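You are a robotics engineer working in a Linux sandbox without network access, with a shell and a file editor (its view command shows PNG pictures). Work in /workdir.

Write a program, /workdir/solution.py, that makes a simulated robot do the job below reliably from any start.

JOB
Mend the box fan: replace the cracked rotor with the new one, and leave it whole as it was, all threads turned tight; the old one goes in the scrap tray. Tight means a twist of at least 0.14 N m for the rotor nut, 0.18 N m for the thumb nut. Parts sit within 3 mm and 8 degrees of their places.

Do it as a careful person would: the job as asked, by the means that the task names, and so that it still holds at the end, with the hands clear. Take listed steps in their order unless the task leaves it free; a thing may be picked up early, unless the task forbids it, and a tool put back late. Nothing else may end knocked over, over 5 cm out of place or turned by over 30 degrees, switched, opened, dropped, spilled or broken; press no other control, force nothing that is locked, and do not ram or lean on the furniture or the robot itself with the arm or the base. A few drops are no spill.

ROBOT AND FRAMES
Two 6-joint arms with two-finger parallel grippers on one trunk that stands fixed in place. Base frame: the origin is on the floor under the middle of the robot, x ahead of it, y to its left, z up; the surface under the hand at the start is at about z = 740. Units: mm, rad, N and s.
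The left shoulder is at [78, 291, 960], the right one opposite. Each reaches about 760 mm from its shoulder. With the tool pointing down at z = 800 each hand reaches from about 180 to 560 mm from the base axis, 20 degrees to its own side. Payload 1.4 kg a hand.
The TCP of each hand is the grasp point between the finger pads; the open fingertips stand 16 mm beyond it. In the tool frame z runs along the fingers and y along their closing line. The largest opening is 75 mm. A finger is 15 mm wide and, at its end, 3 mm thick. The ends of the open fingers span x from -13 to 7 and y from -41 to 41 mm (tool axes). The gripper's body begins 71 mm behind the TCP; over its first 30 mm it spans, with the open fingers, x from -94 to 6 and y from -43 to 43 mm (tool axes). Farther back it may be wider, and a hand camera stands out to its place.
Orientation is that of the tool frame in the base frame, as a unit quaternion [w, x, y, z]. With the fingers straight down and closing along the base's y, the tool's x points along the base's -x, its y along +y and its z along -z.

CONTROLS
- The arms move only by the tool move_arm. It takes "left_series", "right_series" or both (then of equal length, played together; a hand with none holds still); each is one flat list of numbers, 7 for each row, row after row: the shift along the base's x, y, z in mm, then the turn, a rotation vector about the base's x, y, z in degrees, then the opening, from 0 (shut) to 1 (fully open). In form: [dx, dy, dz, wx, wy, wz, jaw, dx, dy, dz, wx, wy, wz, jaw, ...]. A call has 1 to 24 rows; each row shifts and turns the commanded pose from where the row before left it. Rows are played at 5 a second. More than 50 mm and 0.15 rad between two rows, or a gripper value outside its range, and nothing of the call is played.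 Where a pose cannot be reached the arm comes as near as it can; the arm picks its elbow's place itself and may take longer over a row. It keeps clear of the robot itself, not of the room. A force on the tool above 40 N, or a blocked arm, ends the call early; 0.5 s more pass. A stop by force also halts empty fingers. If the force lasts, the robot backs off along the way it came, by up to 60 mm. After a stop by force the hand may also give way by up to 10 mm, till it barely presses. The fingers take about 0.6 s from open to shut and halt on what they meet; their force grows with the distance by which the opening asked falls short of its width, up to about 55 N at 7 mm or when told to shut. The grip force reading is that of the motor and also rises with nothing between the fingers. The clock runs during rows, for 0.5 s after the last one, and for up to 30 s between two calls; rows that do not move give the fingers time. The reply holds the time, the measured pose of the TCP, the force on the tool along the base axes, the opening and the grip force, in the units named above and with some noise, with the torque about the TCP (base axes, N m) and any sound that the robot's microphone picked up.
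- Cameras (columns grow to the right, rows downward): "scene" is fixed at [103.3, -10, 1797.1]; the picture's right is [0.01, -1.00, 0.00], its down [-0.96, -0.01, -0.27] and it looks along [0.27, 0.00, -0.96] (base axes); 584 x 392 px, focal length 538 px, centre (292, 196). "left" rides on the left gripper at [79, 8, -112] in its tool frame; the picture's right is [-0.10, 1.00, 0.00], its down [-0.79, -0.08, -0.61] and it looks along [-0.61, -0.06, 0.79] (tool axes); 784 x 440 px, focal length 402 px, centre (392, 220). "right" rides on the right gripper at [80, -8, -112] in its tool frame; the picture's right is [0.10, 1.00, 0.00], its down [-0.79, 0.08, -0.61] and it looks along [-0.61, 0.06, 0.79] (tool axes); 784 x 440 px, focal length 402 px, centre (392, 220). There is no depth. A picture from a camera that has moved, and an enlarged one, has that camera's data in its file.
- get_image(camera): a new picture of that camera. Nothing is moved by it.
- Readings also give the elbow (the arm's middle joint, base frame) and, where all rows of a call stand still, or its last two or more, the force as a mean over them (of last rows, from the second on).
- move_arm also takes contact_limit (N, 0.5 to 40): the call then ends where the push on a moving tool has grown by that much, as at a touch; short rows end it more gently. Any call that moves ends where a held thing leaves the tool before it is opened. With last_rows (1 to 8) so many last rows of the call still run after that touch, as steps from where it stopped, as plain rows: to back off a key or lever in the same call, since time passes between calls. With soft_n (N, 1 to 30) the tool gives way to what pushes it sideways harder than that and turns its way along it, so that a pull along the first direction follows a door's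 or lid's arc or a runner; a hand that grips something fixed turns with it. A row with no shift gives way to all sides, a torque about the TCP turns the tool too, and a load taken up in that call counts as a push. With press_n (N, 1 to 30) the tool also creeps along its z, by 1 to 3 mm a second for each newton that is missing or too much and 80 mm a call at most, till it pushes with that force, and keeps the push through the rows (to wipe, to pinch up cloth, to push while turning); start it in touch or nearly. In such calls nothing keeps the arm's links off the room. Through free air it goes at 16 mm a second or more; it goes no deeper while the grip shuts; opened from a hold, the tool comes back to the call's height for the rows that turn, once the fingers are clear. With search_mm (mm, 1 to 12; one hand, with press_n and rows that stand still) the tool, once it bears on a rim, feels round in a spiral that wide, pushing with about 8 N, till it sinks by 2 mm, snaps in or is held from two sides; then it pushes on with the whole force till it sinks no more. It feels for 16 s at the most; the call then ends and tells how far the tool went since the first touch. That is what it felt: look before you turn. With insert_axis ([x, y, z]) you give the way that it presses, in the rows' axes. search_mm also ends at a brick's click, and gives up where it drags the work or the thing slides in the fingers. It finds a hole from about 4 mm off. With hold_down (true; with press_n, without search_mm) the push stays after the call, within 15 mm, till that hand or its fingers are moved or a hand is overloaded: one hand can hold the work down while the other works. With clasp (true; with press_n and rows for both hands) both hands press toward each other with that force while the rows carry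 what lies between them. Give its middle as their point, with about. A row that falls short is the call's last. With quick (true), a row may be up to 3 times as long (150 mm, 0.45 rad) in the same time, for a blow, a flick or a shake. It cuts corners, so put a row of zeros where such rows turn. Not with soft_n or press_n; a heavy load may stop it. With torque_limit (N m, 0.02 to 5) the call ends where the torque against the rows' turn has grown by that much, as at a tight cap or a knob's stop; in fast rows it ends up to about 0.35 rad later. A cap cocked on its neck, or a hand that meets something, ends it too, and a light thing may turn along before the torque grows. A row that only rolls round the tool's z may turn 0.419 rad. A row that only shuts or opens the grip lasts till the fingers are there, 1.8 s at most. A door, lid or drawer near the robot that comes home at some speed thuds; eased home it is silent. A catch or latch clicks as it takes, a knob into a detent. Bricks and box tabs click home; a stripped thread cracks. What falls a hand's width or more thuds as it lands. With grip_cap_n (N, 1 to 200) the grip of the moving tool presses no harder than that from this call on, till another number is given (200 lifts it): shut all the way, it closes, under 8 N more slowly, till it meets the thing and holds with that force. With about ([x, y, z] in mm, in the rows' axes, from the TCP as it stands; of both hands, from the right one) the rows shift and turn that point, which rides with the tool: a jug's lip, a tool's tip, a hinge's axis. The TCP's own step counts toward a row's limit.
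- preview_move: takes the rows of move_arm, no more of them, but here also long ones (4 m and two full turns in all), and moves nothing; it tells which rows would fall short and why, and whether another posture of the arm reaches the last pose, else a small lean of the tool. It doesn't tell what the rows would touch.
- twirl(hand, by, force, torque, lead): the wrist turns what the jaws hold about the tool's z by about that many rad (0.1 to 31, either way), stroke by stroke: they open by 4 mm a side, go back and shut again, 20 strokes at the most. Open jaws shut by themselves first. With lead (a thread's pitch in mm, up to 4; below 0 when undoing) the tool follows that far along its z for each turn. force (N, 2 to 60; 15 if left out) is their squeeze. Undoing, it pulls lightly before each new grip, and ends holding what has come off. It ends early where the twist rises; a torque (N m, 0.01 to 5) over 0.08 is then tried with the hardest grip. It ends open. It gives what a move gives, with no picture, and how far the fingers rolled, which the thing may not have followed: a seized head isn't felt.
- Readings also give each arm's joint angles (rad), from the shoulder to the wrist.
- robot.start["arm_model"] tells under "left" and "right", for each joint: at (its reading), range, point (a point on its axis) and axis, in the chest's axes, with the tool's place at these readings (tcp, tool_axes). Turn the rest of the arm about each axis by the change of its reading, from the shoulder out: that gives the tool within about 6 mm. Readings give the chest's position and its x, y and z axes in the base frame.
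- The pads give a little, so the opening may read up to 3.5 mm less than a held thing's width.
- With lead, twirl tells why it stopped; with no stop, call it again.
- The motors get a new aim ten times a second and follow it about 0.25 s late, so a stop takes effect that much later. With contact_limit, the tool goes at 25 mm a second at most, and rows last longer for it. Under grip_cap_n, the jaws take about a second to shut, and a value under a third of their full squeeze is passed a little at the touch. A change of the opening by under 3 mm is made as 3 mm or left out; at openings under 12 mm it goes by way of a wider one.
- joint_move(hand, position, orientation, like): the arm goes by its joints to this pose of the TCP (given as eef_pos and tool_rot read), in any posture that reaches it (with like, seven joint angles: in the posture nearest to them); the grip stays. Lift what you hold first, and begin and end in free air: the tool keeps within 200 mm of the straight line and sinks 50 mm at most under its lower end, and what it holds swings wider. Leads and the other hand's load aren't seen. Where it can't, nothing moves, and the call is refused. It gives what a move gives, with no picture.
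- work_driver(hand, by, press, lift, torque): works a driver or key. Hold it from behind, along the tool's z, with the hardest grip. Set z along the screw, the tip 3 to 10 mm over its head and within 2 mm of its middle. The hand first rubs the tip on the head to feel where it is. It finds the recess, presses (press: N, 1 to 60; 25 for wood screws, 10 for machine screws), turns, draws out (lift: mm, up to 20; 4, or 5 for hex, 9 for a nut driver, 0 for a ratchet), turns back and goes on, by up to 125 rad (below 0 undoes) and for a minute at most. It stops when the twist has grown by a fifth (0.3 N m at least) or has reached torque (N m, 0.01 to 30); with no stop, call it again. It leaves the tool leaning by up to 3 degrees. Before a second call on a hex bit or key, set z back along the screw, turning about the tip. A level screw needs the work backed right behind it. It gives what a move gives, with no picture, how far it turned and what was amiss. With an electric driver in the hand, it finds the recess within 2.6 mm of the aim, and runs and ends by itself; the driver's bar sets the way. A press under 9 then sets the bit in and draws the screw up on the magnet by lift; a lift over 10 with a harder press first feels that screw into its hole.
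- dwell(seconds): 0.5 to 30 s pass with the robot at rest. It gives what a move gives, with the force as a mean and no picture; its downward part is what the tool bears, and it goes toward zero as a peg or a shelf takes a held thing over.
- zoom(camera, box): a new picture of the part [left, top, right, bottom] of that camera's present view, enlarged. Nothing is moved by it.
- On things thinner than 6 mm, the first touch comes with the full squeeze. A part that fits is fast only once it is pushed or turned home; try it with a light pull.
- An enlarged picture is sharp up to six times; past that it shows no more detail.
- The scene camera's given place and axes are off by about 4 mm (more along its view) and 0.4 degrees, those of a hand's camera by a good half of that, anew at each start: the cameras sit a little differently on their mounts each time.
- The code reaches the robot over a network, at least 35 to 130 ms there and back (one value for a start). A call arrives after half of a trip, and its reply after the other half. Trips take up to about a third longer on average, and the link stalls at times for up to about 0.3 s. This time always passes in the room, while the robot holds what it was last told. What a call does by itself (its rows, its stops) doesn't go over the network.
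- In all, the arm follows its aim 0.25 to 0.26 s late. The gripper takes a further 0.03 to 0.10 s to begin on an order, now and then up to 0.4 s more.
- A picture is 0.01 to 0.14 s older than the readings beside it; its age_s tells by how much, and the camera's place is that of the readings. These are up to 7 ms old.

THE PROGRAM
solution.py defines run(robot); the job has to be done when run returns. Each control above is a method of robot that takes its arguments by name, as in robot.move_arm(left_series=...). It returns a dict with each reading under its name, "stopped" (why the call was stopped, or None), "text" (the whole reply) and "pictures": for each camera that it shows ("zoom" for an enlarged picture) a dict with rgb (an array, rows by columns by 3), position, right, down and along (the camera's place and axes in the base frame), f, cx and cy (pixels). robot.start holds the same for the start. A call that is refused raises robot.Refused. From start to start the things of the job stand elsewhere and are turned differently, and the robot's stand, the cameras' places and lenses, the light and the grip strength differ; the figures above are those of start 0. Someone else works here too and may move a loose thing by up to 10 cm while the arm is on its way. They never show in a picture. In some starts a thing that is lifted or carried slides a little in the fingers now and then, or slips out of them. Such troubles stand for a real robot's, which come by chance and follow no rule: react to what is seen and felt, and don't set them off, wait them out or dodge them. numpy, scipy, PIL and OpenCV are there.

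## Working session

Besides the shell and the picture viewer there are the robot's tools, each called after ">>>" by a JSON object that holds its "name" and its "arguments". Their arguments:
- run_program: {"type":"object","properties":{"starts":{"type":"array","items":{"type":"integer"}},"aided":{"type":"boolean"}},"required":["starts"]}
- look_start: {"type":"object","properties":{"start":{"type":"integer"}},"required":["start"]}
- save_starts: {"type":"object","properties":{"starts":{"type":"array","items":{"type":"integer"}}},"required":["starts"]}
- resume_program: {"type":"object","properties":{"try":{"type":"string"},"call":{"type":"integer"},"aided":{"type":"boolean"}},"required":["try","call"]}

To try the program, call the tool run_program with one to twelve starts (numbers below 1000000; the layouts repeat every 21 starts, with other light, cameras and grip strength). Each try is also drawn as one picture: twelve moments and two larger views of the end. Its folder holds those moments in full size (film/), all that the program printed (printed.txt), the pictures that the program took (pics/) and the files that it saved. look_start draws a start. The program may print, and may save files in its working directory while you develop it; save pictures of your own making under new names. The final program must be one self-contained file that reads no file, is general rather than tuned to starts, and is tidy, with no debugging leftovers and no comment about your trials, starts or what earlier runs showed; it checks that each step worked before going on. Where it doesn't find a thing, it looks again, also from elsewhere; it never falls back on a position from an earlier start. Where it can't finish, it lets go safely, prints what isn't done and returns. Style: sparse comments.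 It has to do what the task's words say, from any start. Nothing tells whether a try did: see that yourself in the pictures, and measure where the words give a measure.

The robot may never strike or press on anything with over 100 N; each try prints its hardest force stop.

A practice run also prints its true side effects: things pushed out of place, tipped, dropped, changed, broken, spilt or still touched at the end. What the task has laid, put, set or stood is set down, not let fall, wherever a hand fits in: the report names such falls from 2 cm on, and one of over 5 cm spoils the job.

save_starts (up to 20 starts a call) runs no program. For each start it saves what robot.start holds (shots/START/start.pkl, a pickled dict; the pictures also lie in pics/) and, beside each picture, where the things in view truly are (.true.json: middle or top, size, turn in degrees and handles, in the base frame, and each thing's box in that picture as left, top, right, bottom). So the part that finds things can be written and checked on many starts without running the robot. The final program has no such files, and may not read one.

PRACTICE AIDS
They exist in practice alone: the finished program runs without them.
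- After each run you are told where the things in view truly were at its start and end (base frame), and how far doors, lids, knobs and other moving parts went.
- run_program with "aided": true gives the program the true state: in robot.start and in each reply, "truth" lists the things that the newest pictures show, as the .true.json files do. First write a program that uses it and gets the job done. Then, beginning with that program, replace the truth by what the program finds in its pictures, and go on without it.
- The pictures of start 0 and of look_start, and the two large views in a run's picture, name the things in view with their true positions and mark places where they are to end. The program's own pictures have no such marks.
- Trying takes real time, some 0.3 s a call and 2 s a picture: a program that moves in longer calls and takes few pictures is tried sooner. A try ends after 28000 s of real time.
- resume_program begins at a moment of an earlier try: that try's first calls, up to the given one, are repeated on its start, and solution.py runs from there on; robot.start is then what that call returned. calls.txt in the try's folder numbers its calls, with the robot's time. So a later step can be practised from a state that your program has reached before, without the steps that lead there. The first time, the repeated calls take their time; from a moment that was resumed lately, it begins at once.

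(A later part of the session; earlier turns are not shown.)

```bash
cd /workdir && cat src/b_models.py
```

```text
# ---------------------------------------------------------------- the fingers, as the hand camera sees them

CAMERA_MOUNT = Pose([79.27, 7.79, -110.96], Rotation.from_matrix(
    [[-0.0973, -0.7871, -0.6092], [0.9953, -0.077, -0.0596], [0, -0.6121, 0.7908]]).as_matrix())
FINGER_CORNERS = np.array([
    [5.75, -2.55, 16.14], [5.88, -7.33, -11.34], [6.29, -25.74, -56.36], [4.26, -0.3, 17.07],
    [-7.8, 0.57, 13.35], [-55.31, -2.45, -40.03], [5.45, 2.75, 16.74], [6.13, 7.38, -11.88],
    [5.71, 23.47, -49.1], [3.53, 25.14, -62.87], [3.45, 0.46, 18.37], [-9.55, -0.33, 11.5],
    [-45.08, 1.85, -28.63], [7.83, -31.02, -64.37], [7.67, -11.47, -64.25]])
FINGER_LINES = [
    (0, 1, (0, -1, 0), 12), (1, 2, (0, -1, 0), 25), (3, 4, (0, 1, 0), 5), (4, 5, (0, 1, 0), 25),
    (6, 7, (0, 1, 0), 12), (7, 8, (0, 1, 0), 20), (8, 9, (0, 1, 0), 10), (10, 11, (0, -1, 0), 5),
    (11, 12, (0, -1, 0), 25), (13, 14, (0, 0, 1), 12), (0, 3, (1, 0, 1), 2), (6, 10, (1, 0, 1), 2)]


def finger_corners(gap, mirror):
    corners = FINGER_CORNERS.copy()
    corners[:6, 1] -= gap / 2
    corners[6:, 1] += gap / 2
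    return corners * [1, mirror, 1]


def finger_edges(gap, mirror):
    edges, corners, rim = Edges(), finger_corners(gap, mirror), between(DARK)
    for a, b, out, count in FINGER_LINES:
        edges.line(corners[a], corners[b], np.multiply(out, [1, mirror, 1]), rim, count, 0.15 if count > 2 else 0.35)
    return edges


def mask_fingers(view, mount, gap, mirror):
    tool = view.camera @ mount.inverse()
    pixels = view.project(tool(finger_corners(gap, mirror)))
    for chain in ([2, 1, 0, 3, 4, 5], [9, 8, 7, 6, 10, 11, 12]):
        side = pixels[chain]
        shape = np.vstack([side, [side[-1, 0], 9000], [side[0, 0], 9000]]).astype(np.int32)
        cv2.fillPoly(view.clear, [shape], 0)
        cv2.polylines(view.clear, [shape], True, 0, 7)
    cv2.fillConvexPoly(view.clear, view.outline(tool(block((6, 6), (-200, 200), (-100, -62)))), 0)


# ---------------------------------------------------------------- the fan (origin on the table, under the shaft)

def block(xs, ys, zs):
    return np.array(list(itertools.product(xs, ys, zs)), float)


def lathe(*rings):
    return np.vstack([ring(radius, z, 36) for radius, z in rings])


PLATE = np.array([80.1, 94.8, 7.0])
CASE_HALF, CASE_CORNER, CASE_TOP, CASE_HOLE = 70.0, 11.4, 60.4, 61.7
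CORNERS = np.array([[1, 1, 0], [-1, 1, 0], [-1, -1, 0], [1, -1, 0]], float)
STUDS = 57 * CORNERS
SIDES = np.array([[1, 0, 0], [0, 1, 0], [-1, 0, 0], [0, -1, 0]], float)
CASE_SOLID = np.vstack([lathe((CASE_CORNER, 8), (CASE_CORNER, CASE_TOP)) + c * (CASE_HALF - CASE_CORNER)
                        for c in CORNERS])
FAN_BOX = block((-72, 72), (-72, 72), (0, 84))
FAN_SOLID = np.vstack([block((-84, 84), (-99, 99), (0, 28)), FAN_BOX])


def fan_edges(eye, hole):
    edges, straight = Edges(), CASE_HALF - CASE_CORNER
    on_green, off_green, off_plate = between(GREEN, GREEN), between(GREEN), between(PALE)
    for out in SIDES:
        along = np.cross(UP, out)
        middle, half = out * PLATE + UP * PLATE, along * PLATE
        edges.line(middle - half, middle + half, out, off_plate, 24, loose=True)
    edges.keep(~covered(edges.point, CASE_SOLID, eye, 2))
    for out in SIDES:
        middle, half = out * CASE_HALF + UP * CASE_TOP, np.cross(UP, out) * straight
        edges.line(middle - half, middle + half, out, on_green if eye @ out > CASE_HALF + 8 else off_green, 40, 0.01)
    for k, corner in enumerate(CORNERS):
        centre = corner * straight + UP * CASE_TOP
        edges.circle(centre, CASE_CORNER, between(GREEN, ANY), 8, 90 * k, 90 * k + 90)
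        slant = np.degrees(np.arccos(CASE_CORNER / max(apart(eye, centre), CASE_CORNER)))
        for angle in heading(eye - centre) + np.array([-slant, slant]):
            out = spin(angle)[:, 0]
            if (out * corner)[:2].min() > 0:
                edges.line(centre + CASE_CORNER * out - 40 * UP, centre + CASE_CORNER * out, out, off_green, 12)
    if hole:
        edges.circle(UP * CASE_TOP, CASE_HOLE, between(GREEN, ANY), 90, side=-1)
    return edges


def fan_patches(eye):
    """Points that should look green, pale and blue."""
    grid = block(np.arange(-66, 67, 6), np.arange(-66, 67, 6), (CASE_TOP,))
    green = [grid[(apart(grid, 0) > 66) & (np.min([apart(grid, stud) for stud in STUDS], 0) > 16)]]
    pale, blue = [], []
    run = np.linspace(-1, 1, 15)[:, None]
    for out in SIDES:
        along = np.cross(UP, out) * run
        if eye @ out > CASE_HALF + 5:
            green += [out * CASE_HALF + 55 * along + UP * z for z in (35, 52)]
        pale.append((out + along) * (PLATE - 4) + UP * PLATE)
        blue += [(out + along) * (PLATE + margin) for margin in (6, 14)]
        if eye @ out < CASE_HALF:
            blue.append((out + 0.7 * along) * (CASE_HALF + 6) + UP * CASE_TOP)
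    pale, blue = np.vstack(pale), np.vstack(blue)
    blue = blue[~covered(blue, CASE_SOLID, eye, 2) & ~covered(blue, block(*np.outer(PLATE, [-1, 1])), eye, 2)]
    return [(np.vstack(green), GREEN), (pale[~covered(pale, CASE_SOLID, eye, 2)], PALE), (blue, BLUE)]


# ---------------------------------------------------------------- loose parts (origin in the middle of the underside)

class Part:
    """A thing on the table or in the fan. The parts of the fan are gripped from above, across a round head.

    width: what the fingers read on the head; grip: its height; squeeze: how much less is asked of the fingers;
    mark: height, radius and surrounding band of the patch of colour by which it is found;
    period: the turn that makes it look the same; stem: how far it slides down its stud or shaft;
    slants: the tilts at which it can lie on its side.
    """

    period, travel, squeeze, margin, enough = 0, 0.0, 4.5, 15.0, 0.55

    def __init__(self, name, tint, seat=(0, 0, 0), mounted=True):
        self.name, self.tint = name, tint
        self.rim = dark_rim if tint is DARK else between(tint)
        self.seat, self.mounted = np.array(seat, float), mounted
        self.pose, self.lost, self.toppled, self.rise = None, not mounted, False, 0.0

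    @property
    def handle(self):
        point = self.pose(UP * self.grip)
        return at_height(point, self.lowest(self.pose) + 15) if self.toppled else point

    def lowest(self, pose):
        return pose(np.vstack(self.solids))[:, 2].min()

    def rests(self, place):
        """The ways in which it may lie at a place of the table."""
        yaws = (0 if self.pose is None else self.pose.yaw) + np.arange(-4, 4) / 8 * self.period
        return [standing(at_height(place, TABLE), yaw) for yaw in yaws]

    def edges(self, eye):
        edges = Edges()
        for solid in self.solids:
            first = len(edges.rows)
            edges.silhouette(solid, eye, self.rim, max(1.5, self.radius / 25))
            seen = np.ones(len(edges.rows), bool)
            for cover in self.solids:
                if cover is not solid:
                    seen[first:] &= ~covered(edges.point[first:], cover, eye, 0.3)
            edges.keep(seen)
        return edges

    def patches(self, eye):
        rim = self.edges(eye)
        sideways = unit(np.cross(rim.along, rim.point - eye))
        sideways *= np.sign((sideways * rim.out).sum(1))[:, None] * np.resize(self.bands, len(sideways))[:, None]
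        return [(rim.point - sideways, self.tint), (rim.point + sideways, other(self.tint))]


class Nut(Part):
    """Right-hand thread of 1 mm pitch; it rests on the thread's start at `travel` over its seat."""

    travel, stem, radius, margin, bands = 6.0, 6.0, 14.0, 28.0, (2,)

    def rests(self, place):
        turns = [(0, 0), (0, 180), *itertools.product(range(0, 360, 24), self.slants)]
        poses = [Pose(R=spin(yaw) @ rot([0, np.radians(tilt), 0])) for yaw, tilt in turns]
        return [pose + at_height(place - pose(UP * self.height / 2), TABLE - self.lowest(pose)) for pose in poses]


class ThumbNut(Nut):
    width, height, grip, twist, slants = 24.1, 20.0, 14.0, 0.18, (63, 90)
    mark = (14, 10, (27, 34))
    solids = [lathe((12, 8.5), (12.7, 9.3), (12.7, 18.9), (11.9, 19.7)), lathe((8, 0), (8, 9))]


class RotorNut(Nut):
    width, height, grip, twist, slants = 26.1, 15.0, 10.5, 0.14, (90,)
    mark = (8, 11, (25, 32))
    solids = [lathe((12.7, 0), (13.6, 0.8), (13.6, 14), (12.6, 15))]


class Rotor(Part):
    width, height, grip, radius, stem, period = 34.3, 22.0, 21.8, 57.0, 34.0, 360 / 7
    mark, enough = (7, 46, (64, 76)), 0.45
    hub = lathe((18, 0), (18, 21), (17, 22))
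    blade = np.array([spin(angle) @ [radius, 0, z] for radius, angle, z in [
        (18, 6.0, 10.3), (33, 13.0, 10.8), (47.9, 16.5, 10.8), (54.7, 12.9, 9.6), (57, 7.7, 8.1),
        (57, -8.3, 4.3), (55, -14.4, 2.7), (48.1, -22.1, 1.3), (33, -26.0, 1.4), (18, -31.5, 1.5)]])
    blades = np.einsum("kij,nj->kni", [spin(k * 360 / 7) for k in range(7)], blade)
    solids = [hub, *blades]

    def edges(self, eye):
        edges = Edges()
        for blade in self.blades:
            for a, b in zip(blade, blade[1:]):
                edges.line(a, b, unit((a + b) / 2 - blade.mean(0)), self.rim, int(apart(a, b) / 3.5) + 1, 0.2)
        edges.keep(~covered(edges.point, self.hub, eye, 1))
        edges.circle(UP * 22, 17, between(ANY, ANY), 24)
        return edges

    def patches(self, eye):
        inner = np.vstack([blade.mean(0) + 0.7 * (blade - blade.mean(0)) for blade in self.blades])
        gaps = np.vstack([ring(62, 6, 42), ring(50, 6, 7, -3, 357), ring(55, 6, 7, -1, 359)])
        return [(np.vstack([inner, ring(12, 22, 12)]), self.tint),
                (gaps[~covered(gaps, self.hub, eye, 1)], other(self.tint))]


class Guard(Part):
    width, height, grip, radius, stem, period, squeeze = 28.2, 14.0, 13.0, 90.0, 15.0, 90.0, 6.0
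    mark = (9, 11, (26, 34))
    knob = lathe((15, 0), (15, 12.3), (14, 13.3))
    eyelet = lathe((8.5, 0), (8.5, 3))
    wires = [block((radius - 0.9, radius + 0.9), (-radius / 11, radius / 11), (2, 3.5)) @ spin(angle)
             for radius in np.arange(20.9, 63, 6) for angle in range(0, 360, 10)]
    solids = [knob, *(eyelet + STUDS[:, None]), *wires]

    def edges(self, eye):
        edges, metal = Edges(), between(other(BLUE), ANY)
        wires = np.vstack([ring(radius, 2.75, 36) for radius in (62.9, 50.9, 38.9)])
        along = unit(np.cross(UP, wires))
        for side in (-1, 1):
            out = side * unit(np.cross(along, wires - eye))
            edges.add(wires + 0.62 * out, along, out, metal)
        for stud in STUDS:
            edges.circle(stud + 3 * UP, 8.5, metal, 28)
            edges.circle(stud + 3 * UP, 3.5, metal, 12, side=-1)
        edges.keep(~covered(edges.point, self.knob, eye, 1))
        edges.silhouette(self.knob, eye, self.rim)
        return edges

    def patches(self, eye):
        return [(np.vstack([ring(12, 13, 16), ring(6, 13, 6), ring(15, 5, 8, heading(eye) - 60, heading(eye) + 60)]), GREEN),
                (np.vstack([ring(6.2, 3, 12) + stud for stud in STUDS]), other(BLUE)),
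                (np.vstack([ring(13, 1.5, 12) + stud for stud in STUDS]), BLUE)]


class Tray(Part):
    height, half, radius, floor, period = 35.0, 85.0, 115.0, 4.0, 90.0
    mark, bands = (20, 75, (125, 140)), (2.5, 6, 2.5, 15)
    solids = [np.vstack([lathe((6, 0), (7, 35)) + 78 * corner for corner in CORNERS])]
```

```bash
cd /workdir && cat src/c_arm.py
```

```text
# ---------------------------------------------------------------- the arms

GRIP = Pose([-1.5, 0, 10])
FULL_GAP = 75.0
CARRY_HEIGHT = TABLE + 122
CAMERA_LEAST_X, CAMERA_LEAST_RADIUS = 178.0, 150.0
TOUCH = 10.0


def aim(point, yaw, pitch):
    """Pose of the grip point, the fingers down and the wrist leaning by pitch toward the camera's side."""
    return Pose(point, spin(yaw) @ rot([0, -np.radians(pitch), 0]) @ np.diag([-1.0, 1, -1]))


def tool_yaw(pose):
    return heading(pose.R[:, 1]) - 90


def hand_shape(gap):
    """Points on the outside of the open fingers, the gripper's body and the camera."""
    front, back = [[6, 3, 17], [6, 8, -12], [6, 26, -56]], [[-9, 3, 12], [-30, 6, -12], [-55, 8, -40]]
    finger = np.vstack([np.linspace(a, b, 9) for edge in (front, back) for a, b in zip(edge, edge[1:])])
    finger = np.vstack([finger, finger * [1, 0, 1]]) + [0, gap / 2, 0]
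    body = block(np.linspace(-94, 6, 6), np.linspace(-48, 48, 6), (-68,))
    camera = block((-24, 24), (-28, 0, 28), (-24, 24)) + CAMERA_MOUNT.t * [1, 0, 1]
    return np.vstack([finger, finger * [1, -1, 1], body, camera]) - GRIP.t


class Chain:
    """Kinematics of one arm, up to the grip point."""

    def __init__(self, start, side):
        model = start["arm_model"][side]
        chest = Pose(start["chest position"], np.array(start["chest axes"]).T)
        self.used = [i for i, (low, high) in enumerate(model["range"]) if high > low]
        self.home = np.array(model["at"])[self.used]
        self.limits = np.array(model["range"])[self.used]
        self.points = chest(model["point"])[self.used]
        self.axes = unit(np.array(model["axis"])[self.used] @ chest.R.T)
        self.grip = chest @ Pose(model["tcp"], rot(rotvec(np.array(model["tool_axes"]).T))) @ GRIP

    def forward(self, joints):
        """The grip's pose and its Jacobian."""
        link, axes, points = Pose(), [], []
        for axis, point, turn in zip(self.axes, self.points, rot(self.axes * (joints - self.home)[:, None])):
            axes.append(link.R @ axis)
            points.append(link(point))
            link = link @ Pose(point - turn @ point, turn)
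        pose = link @ self.grip
        return pose, np.vstack([np.cross(axes, pose.t - points).T, np.transpose(axes)])

    def inverse(self, goal, joints):
        scale = np.array([1, 1, 1, 200, 200, 200])
        for _ in range(30):
            pose, jacobian = self.forward(joints)
            miss, jacobian = pose.step_to(goal, pose.t) * scale, jacobian * scale[:, None]
            if np.linalg.norm(miss) < 0.1:
                break
            step = np.linalg.solve(jacobian.T @ jacobian + 25 * np.eye(6), jacobian.T @ miss)
            joints = joints + step / max(1, np.abs(step).max() / 0.4)
        inside = (joints > self.limits[:, 0] + 0.08).all() and (joints < self.limits[:, 1] - 0.08).all()
        return joints, np.linalg.norm(miss) < 0.5 and inside and joints[2] > 0.6


class Drift:
    """Kalman filter of how the true grip pose, taken against the fan's case, differs from the reading.

    States: offset, slope and play of each joint; shift of the tool; shift and turn of the base; the case's slack.
    """

    PLAY = np.radians([0.2, 0.12, 0.15, 0.15, 0.15, 0.2])
    SLACK = np.array([0.7, 0.7, np.radians(0.5)])
    MIDDLE = np.array([0.7, 0.7, 1.3, 1.1, 1.57, 0.5])

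    def __init__(self, chain):
        self.chain, self.last, self.pivot = chain, chain.home, np.zeros(3)
        self.state = np.zeros(28)
        self.cov = self.first_cov = np.diag(np.concatenate([
            np.radians([1.5, 1.5, 1.5, 2.5, 2, 3] + [0.3] * 6), self.PLAY,
            [1, 1, 1, 20, 20, 5, np.radians(3)], self.SLACK]) ** 2)

    def doubt(self):
        self.cov = self.cov + 0.15 * self.first_cov

    def memory(self, joints):
        return np.exp(-np.abs(joints - self.last) / 0.25)

    def correct(self, reading, joints):
        """The likely true pose, and its slopes by the states."""
        offset, slope, play, tool, base, slack = np.split(self.state, [6, 12, 18, 21, 25])
        lever = joints - self.MIDDLE
        plain, _ = self.chain.forward(joints)
        bent, jacobian = self.chain.forward(joints + offset + slope * lever + play * self.memory(joints))
        pose = Pose(reading.t + bent.t - plain.t + bent.R @ tool, bent.R @ plain.R.T @ reading.R)
        pose = pose.nudged(np.array([*(base[:2] + slack[:2]), base[2], 0, 0, base[3] + slack[2]]), self.pivot)
        frame = np.column_stack([np.eye(6, 3), np.concatenate([np.cross(UP, pose.t - self.pivot), UP])])
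        return pose, np.hstack([jacobian, jacobian * lever, jacobian, np.eye(6, 3) @ bent.R, frame, frame[:, [0, 1, 3]]])

    def advance(self, reading, joints):
        """Let play and slack wander; returns the covariance of the pose."""
        keep = np.concatenate([np.ones(12), self.memory(joints), np.ones(7), np.full(3, 0.85)])
        size = np.concatenate([np.zeros(12), self.PLAY, np.zeros(7), self.SLACK])
        self.state, self.last = self.state * keep, joints
        self.cov = self.cov * np.outer(keep, keep) + np.diag((1.1 - keep ** 2) * size ** 2)
        slopes = self.correct(reading, joints)[1]
        return slopes @ self.cov @ slopes.T

    def learn(self, reading, joints, seen, seen_cov):
        for _ in range(3):
            pose, slopes = self.correct(reading, joints)
            prior = slopes @ self.cov @ slopes.T
            gain = self.cov @ slopes.T @ np.linalg.inv(prior)
            self.state = self.state + gain @ pose.step_to(seen, pose.t)
        shrink = np.eye(28) - gain @ slopes
        self.cov = shrink @ self.cov @ shrink.T + gain @ seen_cov @ gain.T


class Hand:
    def __init__(self, robot, side):
        self.robot, self.side, self.mirror = robot, side, 1 if side == "left" else -1
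        self.chain = Chain(robot.start, side)
        self.drift = Drift(self.chain)
        flip = np.diag([1, self.mirror, 1])
        self.mount = Pose(flip @ CAMERA_MOUNT.t, flip @ CAMERA_MOUNT.R @ np.diag([self.mirror, 1, 1]))
        self.read(robot.start)
        self.command, self.asked_gap = self.reading, FULL_GAP
        self.gain, self.resting = None, False
        self.part, self.hold, self.pitch = None, None, None

    def read(self, reply):
        w, x, y, z = reply[self.side + "_tool_rot"]
        self.reading = Pose(reply[self.side + "_eef_pos"], Rotation.from_quat([x, y, z, w]).as_matrix()) @ GRIP
        self.joints = np.array(reply[self.side + "_joint angles"])[self.chain.used]
        self.gap, self.squeeze = reply[self.side + "_opening"], reply[self.side + "_grasp_force"]
        self.twist = reply[self.side + "_wrist_torque"][2]

    @property
    def pose(self):
        return self.drift.correct(self.reading, self.joints)[0]

    @property
    def camera(self):
        return self.eye(self.pose)

    def eye(self, grip):
        return grip @ GRIP.inverse() @ self.mount

    def bearing(self, point):
        return heading(point - self.chain.points[0])

    def distance(self, point):
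        return apart(point, self.chain.points[0])

    def grips(self, part):
        return self.squeeze > 8 and part.width + 2.5 > self.gap > (part.height - 4 if part.toppled else part.width - 2.5)

    def load(self):
        """The solids of the held part."""
        return [(self.pose @ self.hold)(solid) for solid in self.part.solids] if self.part else []

    def solve(self, goal, joints=None):
        """The reading at which the grip is truly at the goal, its joints, and whether the arm can go there."""
        reading = goal
        if joints is None:
            joints = self.chain.inverse(aim(goal.t, self.bearing(goal.t), 20), self.chain.home)[0]
        for _ in range(3):
            joints, fine = self.chain.inverse(reading, joints)
            error = self.drift.correct(reading, joints)[0] @ reading.inverse()
            reading = error.inverse() @ goal
        camera = self.eye(reading).t
        return reading, joints, fine and camera[0] > CAMERA_LEAST_X and self.distance(camera) > CAMERA_LEAST_RADIUS

    def comes_down(self, goal):
        """Whether the hand can work at a pose, with the elbow well bent, and rise straight from it."""
        if self.distance(goal.t) > 640:
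            return False
        _, joints, fine = self.solve(goal)
        return fine and joints[2] > 0.85 and self.solve(Pose(at_height(goal.t, CARRY_HEIGHT), goal.R), joints)[2]

    def sweep(self, point, pitch):
        """The range of yaw through which the tool can turn about an upright axis."""
        middle, ends = self.bearing(point), []
        for side in (-1, 1):
            reach = 0
            for step in (54, 27, 14, 7, 4):
                reach += step * self.comes_down(aim(point, middle + side * (reach + step), pitch))
            ends.append(middle + side * reach)
        return ends

    def path(self, start, goal, step=45.0, turn=8.0):
        yaws = [self.bearing(p.t) + wrap(tool_yaw(p) - self.bearing(p.t)) for p in (start, goal)]
        lean = spin(-yaws[0]) @ start.R
        bend = rotvec(spin(-yaws[1]) @ goal.R @ lean.T)
        angle = np.hypot(yaws[1] - yaws[0], np.degrees(np.linalg.norm(bend)))
        count = int(np.ceil(max(np.linalg.norm(goal.t - start.t) / step, angle / turn, 0.5)))
        return [Pose(start.t + s * (goal.t - start.t), spin(yaws[0] + s * (yaws[1] - yaws[0])) @ rot(s * bend) @ lean)
                for s in np.arange(1, count + 1) / count]

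    def play(self, steps, **options):
        """Play poses and finger gaps. Returns whether a limit given in the options ended the move."""
        rows, joints = [], self.joints
        for step in steps:
            move, count = np.zeros(6), 1
            if isinstance(step, Pose):
                goal, joints, _ = self.solve(step, joints)
                before, after = self.command @ GRIP.inverse(), goal @ GRIP.inverse()
                move = before.step_to(after, before.t) * np.repeat([1, 180 / np.pi], 3)
                count = int(max(np.linalg.norm(move[:3]) / 49, np.linalg.norm(move[3:]) / 8.5)
                            / (3 if options.get("quick") else 1)) + 1
                self.command = goal
            else:
                self.asked_gap = step
            rows += [[*(move / count), self.asked_gap / FULL_GAP]] * count
        self.resting = False
        for first in range(0, len(rows), 24):
            options[self.side + "_series"] = np.ravel(rows[first:first + 24]).tolist()
            reply = self.robot.move_arm(**options)
            self.read(reply)
            if reply["stopped"] or "out of reach" in reply["text"]:
                self.command, self.asked_gap = self.reading, rows[first][6] * FULL_GAP
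                if "was asked" in (reply["stopped"] or "") or "torque" in (reply["stopped"] or ""):
                    return True
                raise Trouble(reply["stopped"] or "a pose is out of reach")
            if re.search(self.side + r" [a-z ]*leant", reply["text"]):
                raise Trouble(f"the {self.side} arm touches something")
        return False

    def go(self, goal, step=45.0, **options):
        return self.play(self.path(self.pose, goal, step, 22 if options.get("quick") else 8), **options)

    def feel(self, goal, step, limit=TOUCH):
        """Go gently; returns whether something stopped the tool. Friction fakes a touch, but not twice in a place."""
        stops = []
        while self.go(goal, step, contact_limit=limit):
            stops.append(self.pose.t)
            if len(stops) > 5 or len(stops) > 1 and np.linalg.norm(stops[-1] - stops[-2]) < 1.5:
                return True
        return False

    def straddle(self, goal, part):
        """Lower the open fingers round a part."""
        if self.feel(goal, 5, 1.4 * TOUCH) and self.pose.t[2] > goal.t[2] + 4:
            raise Trouble(f"the fingers did not get round the {part.name}")

    def travel(self, goal, gap=None):
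        """Up, across and down to a pose in free air."""
        route = [goal]
        if apart(self.pose.t, goal.t) > 12 or abs(wrap(tool_yaw(self.pose) - tool_yaw(goal))) > 10:
            self.rise()
            route.insert(0, goal + UP * max(0, CARRY_HEIGHT - goal.t[2]))
        route.insert(0, self.pose)
        steps = [] if gap is None or gap == self.asked_gap else [gap]
        for a, b in zip(route, route[1:]):
            if np.linalg.norm(a.step_to(b, a.t)) > 1e-3:
                steps += self.path(a, b, 45, 8 if self.part else 20)
        self.play(steps, quick=not self.part)
        self.catch_up(0.5)

    def peer(self, point, yaw, pitch):
        """Go to a high point, leaning more than asked if need be; returns whether it is within reach."""
        for more in (0, 5, 10, 15, 25):
            if self.solve(aim(point, yaw, pitch + more))[2]:
                self.travel(aim(point, yaw, pitch + more))
                return True
        return False

    def catch_up(self, share):
        """Take the lag of the free tool into account from now on."""
        self.command = self.command.nudged(share * self.command.step_to(self.reading, self.command.t), self.command.t)

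    def settle(self, goal, within=0.6, tries=4):
        """Work off the lag; returns whether there was none to begin with."""
        for count in range(tries):
            miss = self.pose.step_to(goal, goal.t)
            if np.linalg.norm(miss[:2]) < within and abs(miss[2]) < 2 * within and np.linalg.norm(miss[3:]) < within / 70:
                return count == 0
            self.catch_up(0.7)
            self.go(goal)
        return False

    def rise(self):
        if self.pose.t[2] < CARRY_HEIGHT - 5:
            self.go(Pose(at_height(self.pose.t, CARRY_HEIGHT), self.pose.R))

    def let_go(self):
        gap, self.part = self.part.width + (11 if self.part.mounted else 18), None
        self.play([gap, gap])

    def rest(self):
        if not self.resting:
            self.travel(aim([330, 335 * self.mirror, TABLE + 270], 0, 15))
            self.resting = True

    def look(self, fingers=False):
        self.read(self.robot.dwell(seconds=0.5))
        view = View(self.robot.get_image(camera=self.side)["pictures"][self.side], self.camera, self.gain)
        self.gain = view.gain
        if not fingers:
            mask_fingers(view, self.mount, self.gap, self.mirror)
        return view

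    def calibrate(self):
        """Find from the fingers' outline how the camera sits on its mount."""
        view = self.look(fingers=True)
        view.camera = self.mount
        fit = Fit(view, lambda eye: finger_edges(self.gap, self.mirror), Pose(), spread([2.5] * 3, [0.17] * 3),
                  self.mount.t, reaches=(22, 14, 8, 4, 2, 2))
        if fit.share > 0.6:
            self.mount = fit.pose.inverse() @ self.mount
        return fit.share > 0.6
```

```bash
cd /workdir && cat src/d_scene.py
```

```text
# ---------------------------------------------------------------- what stands where

LOOKOUTS = [(340, 120, 200, -15, -8), (330, 330, 200, 0, -8), (400, 360, 200, 15, 5), (400, 250, 220, -35, 0)]


class Scene:
    """The fan, its parts and the bare table, as far as the hand cameras have seen them."""

    def __init__(self, robot, hands):
        self.robot, self.hands = robot, hands
        self.thumb_nuts = [ThumbNut("thumb nut", DARK, stud + 63 * UP) for stud in STUDS]
        self.guard = Guard("guard", GREEN, 60 * UP)
        self.rotor_nut = RotorNut("rotor nut", ORANGE, 43.7 * UP)
        self.old_rotor = Rotor("cracked rotor", BROWN, 22 * UP)
        self.new_rotor = Rotor("new rotor", PALE, 22 * UP, mounted=False)
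        self.tray = Tray("scrap tray", RED, mounted=False)
        self.parts = [*self.thumb_nuts, self.guard, self.rotor_nut, self.old_rotor, self.new_rotor, self.tray]
        self.fan = None
        self.bare = np.zeros(GRID.shape[:2], bool)

    def seat(self, part):
        return self.fan(part.seat + UP * part.rise)

    def held(self):
        return [hand.part for hand in self.hands if hand.part]

    def lying(self):
        return [part for part in self.parts if not (part.mounted or part.lost or part in self.held())]

    def alone(self, hand):
        for other_hand in self.hands:
            if other_hand is not hand:
                other_hand.rest()

    def lookouts(self, hands=None):
        """Visit high poses from which the whole table shows."""
        for hand in hands or self.hands:
            self.alone(hand)
            for x, y, z, yaw, pitch in LOOKOUTS:
                if hand.peer([x, y * hand.mirror, TABLE + z], yaw * hand.mirror, pitch):
                    yield hand

    # ------------------------------------------------------------ the fan

    def fan_model(self, eye):
        return fan_edges(eye, hole=self.guard in self.lying())

    def hunt(self, view, expected, cov, pivot):
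        """Fit the fan from starts all round the expected pose."""
        def fit_from(start):
            return Fit(view, self.fan_model, expected, cov, pivot, start, (12, 8, 5, 3, 2, 2))

        fit = best(map(fit_from, (expected, align(view, fan_patches, [expected], 80))))
        for radius in (7, 3.5):
            if fit.share < 0.85:
                fit = best([fit, *(fit_from(fit.pose + view.camera.R @ shift) for shift in ring(radius, 0, 6))])
        return fit

    def spot_fan(self, hand):
        view = hand.look()
        for place in view.spots(GREEN, TABLE + CASE_TOP, 85, (110, 140), 3, 0.1):
            rough = align(view, fan_patches, [standing(at_height(place, TABLE), yaw) for yaw in range(-90, 90, 10)], 48)
            fit = self.hunt(view, rough, spread([15] * 3, [5, 5, 8]), rough.t)
            if fit.share > 0.72 and fit.good > 110:
                level = fit.pose.nudged(np.concatenate([np.zeros(3), np.cross(fit.pose.R[:, 2], UP)]), hand.pose.t)
                self.fan = standing(at_height(level.t, TABLE), level.yaw)
                for each in self.hands:
                    each.drift.pivot = self.fan.t
                for part in self.parts:
                    if part.mounted:
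                        part.pose = standing(self.seat(part), self.fan.yaw)
                return True
        return False

    def find_fan(self):
        if not any(map(self.spot_fan, itertools.chain(self.hands, self.lookouts()))):
            raise Trouble("the fan is nowhere to be seen")

    def look(self, hand):
        """Take a picture; where the fan shows in it, correct the hand's pose by it."""
        view = hand.look()
        cov = hand.drift.advance(hand.reading, hand.joints)
        view.camera, pose = hand.camera, hand.pose
        hidden = [nut.pose(solid) for nut in self.thumb_nuts if nut.mounted for solid in nut.solids]
        rest = view.without(hidden + hand.load())
        fit = Fit(rest, self.fan_model, self.fan, cov, pose.t)
        if fit.share < 0.82 and fit.visible > 30:
            far = self.hunt(rest, self.fan, cov + spread([6] * 3, [1.5] * 3), pose.t)
            fit = best([fit, Fit(rest, self.fan_model, self.fan, cov, pose.t, far.pose)])
            if far.share > 0.75 and far.good > max(40 if far.share > 0.9 else 60, 1.1 * fit.good):
                hand.drift.doubt()
                fit = far
        view.fit = fit
        view.shows_fan = (fit.share > 0.72 and fit.good > 35) or (fit.share > 0.55 and fit.good > 70)
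        if view.shows_fan:
            hand.drift.learn(hand.reading, hand.joints, self.fan @ fit.pose.inverse() @ pose, fit.cov)
            view.camera = hand.camera
        return view

    def sight(self, hand):
        view = self.look(hand)
        if not view.shows_fan:
            raise Trouble("the fan is not where it was")
        return view

    def gauge(self, view, nut):
        """How far a nut stands over its seat, or None if it can't be made out."""
        expected = standing(self.seat(nut))
        fit = Fit(view, nut.edges, expected, spread([0.3, 0.3, 3], [0.3, 0.3, 0.1]), expected.t, reaches=(12, 6, 3, 2, 2))
        if view.shows_fan and fit.share > 0.5 and fit.good > 15:
            return nut.rise + fit.pose.t[2] - expected.t[2]
        return None

    # ------------------------------------------------------------ loose things

    def screens(self, eye, point):
        """The solids of the fan and the tray, where they may stand between the eye and a point outside them."""
        solids = []
        for pose, solid in ((self.fan, FAN_BOX), (self.tray.pose, self.tray.solids[0])):
            if pose is not None:
                here, there = (SIDES @ pose.inverse()(each) > solid[:, 0].max() for each in (point, eye))
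                if here.any() and not (here & there).any():
                    solids.append(pose(solid))
        return solids

    def match(self, view, part, poses, span):
        """Fit a part that lies about in one of the poses; None if it doesn't."""
        if part is not self.tray:
            view = view.without(self.screens(view.camera.t, poses[0].t))
        rough = align(view, part.patches, poses, span, 2 if part.radius < 20 else 4, slide=True)
        cov = spread([6, 6, 2.5], [0.7, 0.7, 12 if rough.tilt > 30 else 6 if part.period else 0.1])
        fit = best(Fit(view, part.edges, start, cov, start(UP * part.height / 2)) for start in (rough, poses[0]))
        return fit if fit.share > part.enough and fit.good > 20 and np.trace(fit.cov[:2, :2]) < 8 else None

    def places(self, view, part):
        """Where something of a part's colour and size shows, apart from what is known."""
        height, inner, outer = part.mark
        known = [each for each in self.lying() if each is not part and each.tint is part.tint]
        return [place for place in view.without([self.fan(FAN_SOLID)]).spots(part.tint, TABLE + height, inner, outer)
                if all(apart(place, each.pose.t) > 20 for each in known)]

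    def follow(self, view, part):
        """Update the pose of a loose thing that lies about where it did; returns the fit, if it does."""
        fit = self.match(view, part, [part.pose if part.toppled else standing(part.pose.t, part.pose.yaw)], 24)
        if fit:
            part.pose = fit.pose
        return fit

    def locate(self, view, part):
        """Look for a flat loose thing all over a view; returns the fit, if it shows there."""
        if not part.lost and (fit := self.follow(view, part)):
            return fit
        places = [(place, 0.8 * part.radius) for place in self.places(view, part)]
        for place, span in places + ([(part.pose.t, 200)] if part.pose else []):
            for share in (1, 0.5):
                place = align(view, part.patches, part.rests(place), share * span, slide=True).t
            if fit := self.match(view, part, part.rests(place), 24):
                part.pose, part.lost = fit.pose, False
                return fit
        return None

    def examine(self, nut, place):
        """Tell from three sides how a nut lies at a place; returns whether it is there at all."""
        hand = min(self.hands, key=lambda each: each.distance(place))
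        poses = [aim(at_height(place, CARRY_HEIGHT) - 70 * spin(yaw)[:, 0], yaw, 25)
                 for yaw in hand.bearing(place) + np.arange(-90, 91, 15)]
        poses = [pose for pose in poses if hand.solve(pose)[2]]
        poses = [pose for pose in poses if not any(covered(place[None], solid, hand.eye(pose).t, 8)[0]
                                                   for solid in self.screens(hand.eye(pose).t, place))] or poses
        if not poses:
            return False
        self.alone(hand)
        views = []
        for index in sorted({0, len(poses) // 2, len(poses) - 1}):
            hand.travel(poses[index])
            views.append(self.look(hand))
        guesses = [[fit for view in views if (fit := self.match(view, nut, [rest], 24))] for rest in nut.rests(place)]
        scores = [sum(fit.share - 0.4 + 0.03 * (fit.pose.tilt < 30) for fit in fits) for fits in guesses]
        if max(scores) > 0.22 * len(views):
            nut.pose = best(guesses[np.argmax(scores)]).pose
            nut.lost, nut.toppled = False, nut.pose.tilt > 30
        return not nut.lost

    def overview(self):
        """A picture from the fixed camera, with the arms out of the way."""
        for hand in self.hands:
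            hand.rest()
        picture = self.robot.get_image(camera="scene")["pictures"]["scene"]
        axes = np.array([picture[axis] for axis in ("right", "down", "along")])
        view = View(picture, Pose(picture["position"], rot(rotvec(axes.T))))
        rough = align(view, fan_patches, [self.fan], 24, 2)
        fit = Fit(view, self.fan_model, rough, spread([5] * 3, [0.3, 0.3, 3]), rough.t, reaches=(3, 2, 2))
        if fit.share > 0.4:
            view.camera = self.fan @ fit.pose.inverse() @ view.camera
        return view.without([solid for hand in self.hands for solid in hand.load()])

    def glances(self, place):
        """Views in which a lost thing may show, first from over the place where it was last."""
        hands = self.hands
        if place is not None:
            hands = sorted(hands, key=lambda each: each.distance(place))
            hand, yaw = hands[0], hands[0].bearing(place)
            self.alone(hand)
            for back in (40, 110, -40):
                if hand.peer(at_height(place, TABLE + 170) - back * spin(yaw)[:, 0], yaw, 5):
                    yield self.look(hand).without(hand.load())
        yield self.overview()
        for hand in self.lookouts(hands):
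            yield self.look(hand).without(hand.load())

    def search(self, part):
        last, part.lost, tried = part.pose and part.pose(UP * part.height / 2), True, []
        if part.toppled and self.examine(part, last):
            return
        for view in self.glances(last):
            if not part.travel and self.locate(view, part):
                return
            for place in self.places(view, part) if part.travel else []:
                if all(apart(place, each) > 15 for each in tried):
                    tried.append(place)
                    if self.examine(part, place):
                        return
        raise Trouble(f"the {part.name} is nowhere to be seen")

    def survey(self):
        found = {self.new_rotor: [], self.tray: []}
        for hand in self.lookouts():
            view = self.look(hand)
            self.bare |= view.chart(TABLE_TOP, TABLE)[0] > 0.5
            for part, fits in found.items():
                if fit := self.locate(view, part):
                    fits.append(fit)
                    part.pose = best(fits).pose

    def inspect(self, view, hand):
        """Measure how the held part sits between the fingers; returns whether it could be made out."""
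        part, grip = hand.part, hand.pose
        expected, axes = grip @ hand.hold, spin(tool_yaw(grip))
        cov = spread([1.5, 0.4, 1.5], [0.5, 2, 3 if part.period else 0.1], axes)
        fit = Fit(view, part.edges, expected, cov, grip.t)
        if fit.share < part.enough + 0.2:
            turned = [expected @ standing([0, 0, 0], share * part.period)
                      for share in (np.arange(-0.5, 0.5, 1 / 16) if part.period and fit.share < part.enough else [])]
            slid = [expected.nudged(np.concatenate([axes @ [x, 0, z], np.radians(tilt) * axes[:, 1]]), grip.t)
                    for x, z, tilt in itertools.product((-4, 0, 4), (-4, 0), (-10, 0, 10))]
            rough = best(Fit(view, part.edges, pose, 4 * cov, grip.t, reaches=(8, 4, 2)) for pose in turned + slid)
            refit = Fit(view, part.edges, rough.pose, cov, grip.t)
            fit = refit if refit.good > 1.15 * fit.good else fit
        if fit.share > part.enough:
            hand.hold = grip.inverse() @ fit.pose
        part.pose = grip @ hand.hold
        return fit.share > part.enough

    # ------------------------------------------------------------ room

    def room(self, but):
        """For each place of the grid, the distance to whatever isn't bare table."""
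        local = np.abs(self.fan.inverse()(GRID))
        bare = cv2.morphologyEx(self.bare.astype(np.uint8), cv2.MORPH_CLOSE, np.ones((3, 3))) > 0
        bare &= (local[..., 0] > PLATE[0]) | (local[..., 1] > PLATE[1])
        for part in self.lying():
            if part is self.tray:
                bare &= np.abs(part.pose.inverse()(GRID)[..., :2]).max(-1) > part.half
            elif part is not but:
                bare &= apart(GRID, part.pose.t) > part.radius
        return CELL * cv2.distanceTransform(np.pad(bare, 1).astype(np.uint8), cv2.DIST_L2, 5)[1:-1, 1:-1]

    def clearance(self, grip, part):
        """How far a hand that opens just wide enough for the part stays from the other things."""
        points = grip(hand_shape(part.width + 10))
        local = np.abs(self.fan.inverse()(points))
        gaps = [(local - corner).max(1) for corner in ((PLATE[0], PLATE[1], 26), (CASE_HALF + 2, CASE_HALF + 2, 89))]
        for each in self.lying():
            local = each.pose.inverse()(points)
            if each is self.tray:
                gaps.append(np.maximum(np.abs(np.abs(local[:, :2]).max(1) - each.half + 2) - 3, local[:, 2] - each.height))
            elif each is not part:
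                gaps.append(np.maximum(apart(local, 0) - each.radius, local[:, 2] - each.height))
        return np.min(gaps)

    def taken(self, view, spot, part, hand):
        """Whether something unforeseen shows where a part is to be set down."""
        known = [each.pose(solid * 1.1) for each in self.lying() for solid in each.solids]
        rest = view.without(known + [self.fan(FAN_SOLID), *hand.load(), part.pose(lathe((part.radius, 0), (part.radius, 4)))])
        match, seen = rest.chart(BLUE, TABLE)
        covered_cells = cv2.morphologyEx((seen & (match < 0.3)).astype(np.uint8), cv2.MORPH_OPEN, np.ones((5, 5))) > 0
        return (covered_cells & (apart(GRID, spot) < part.radius + 15)).any()
```

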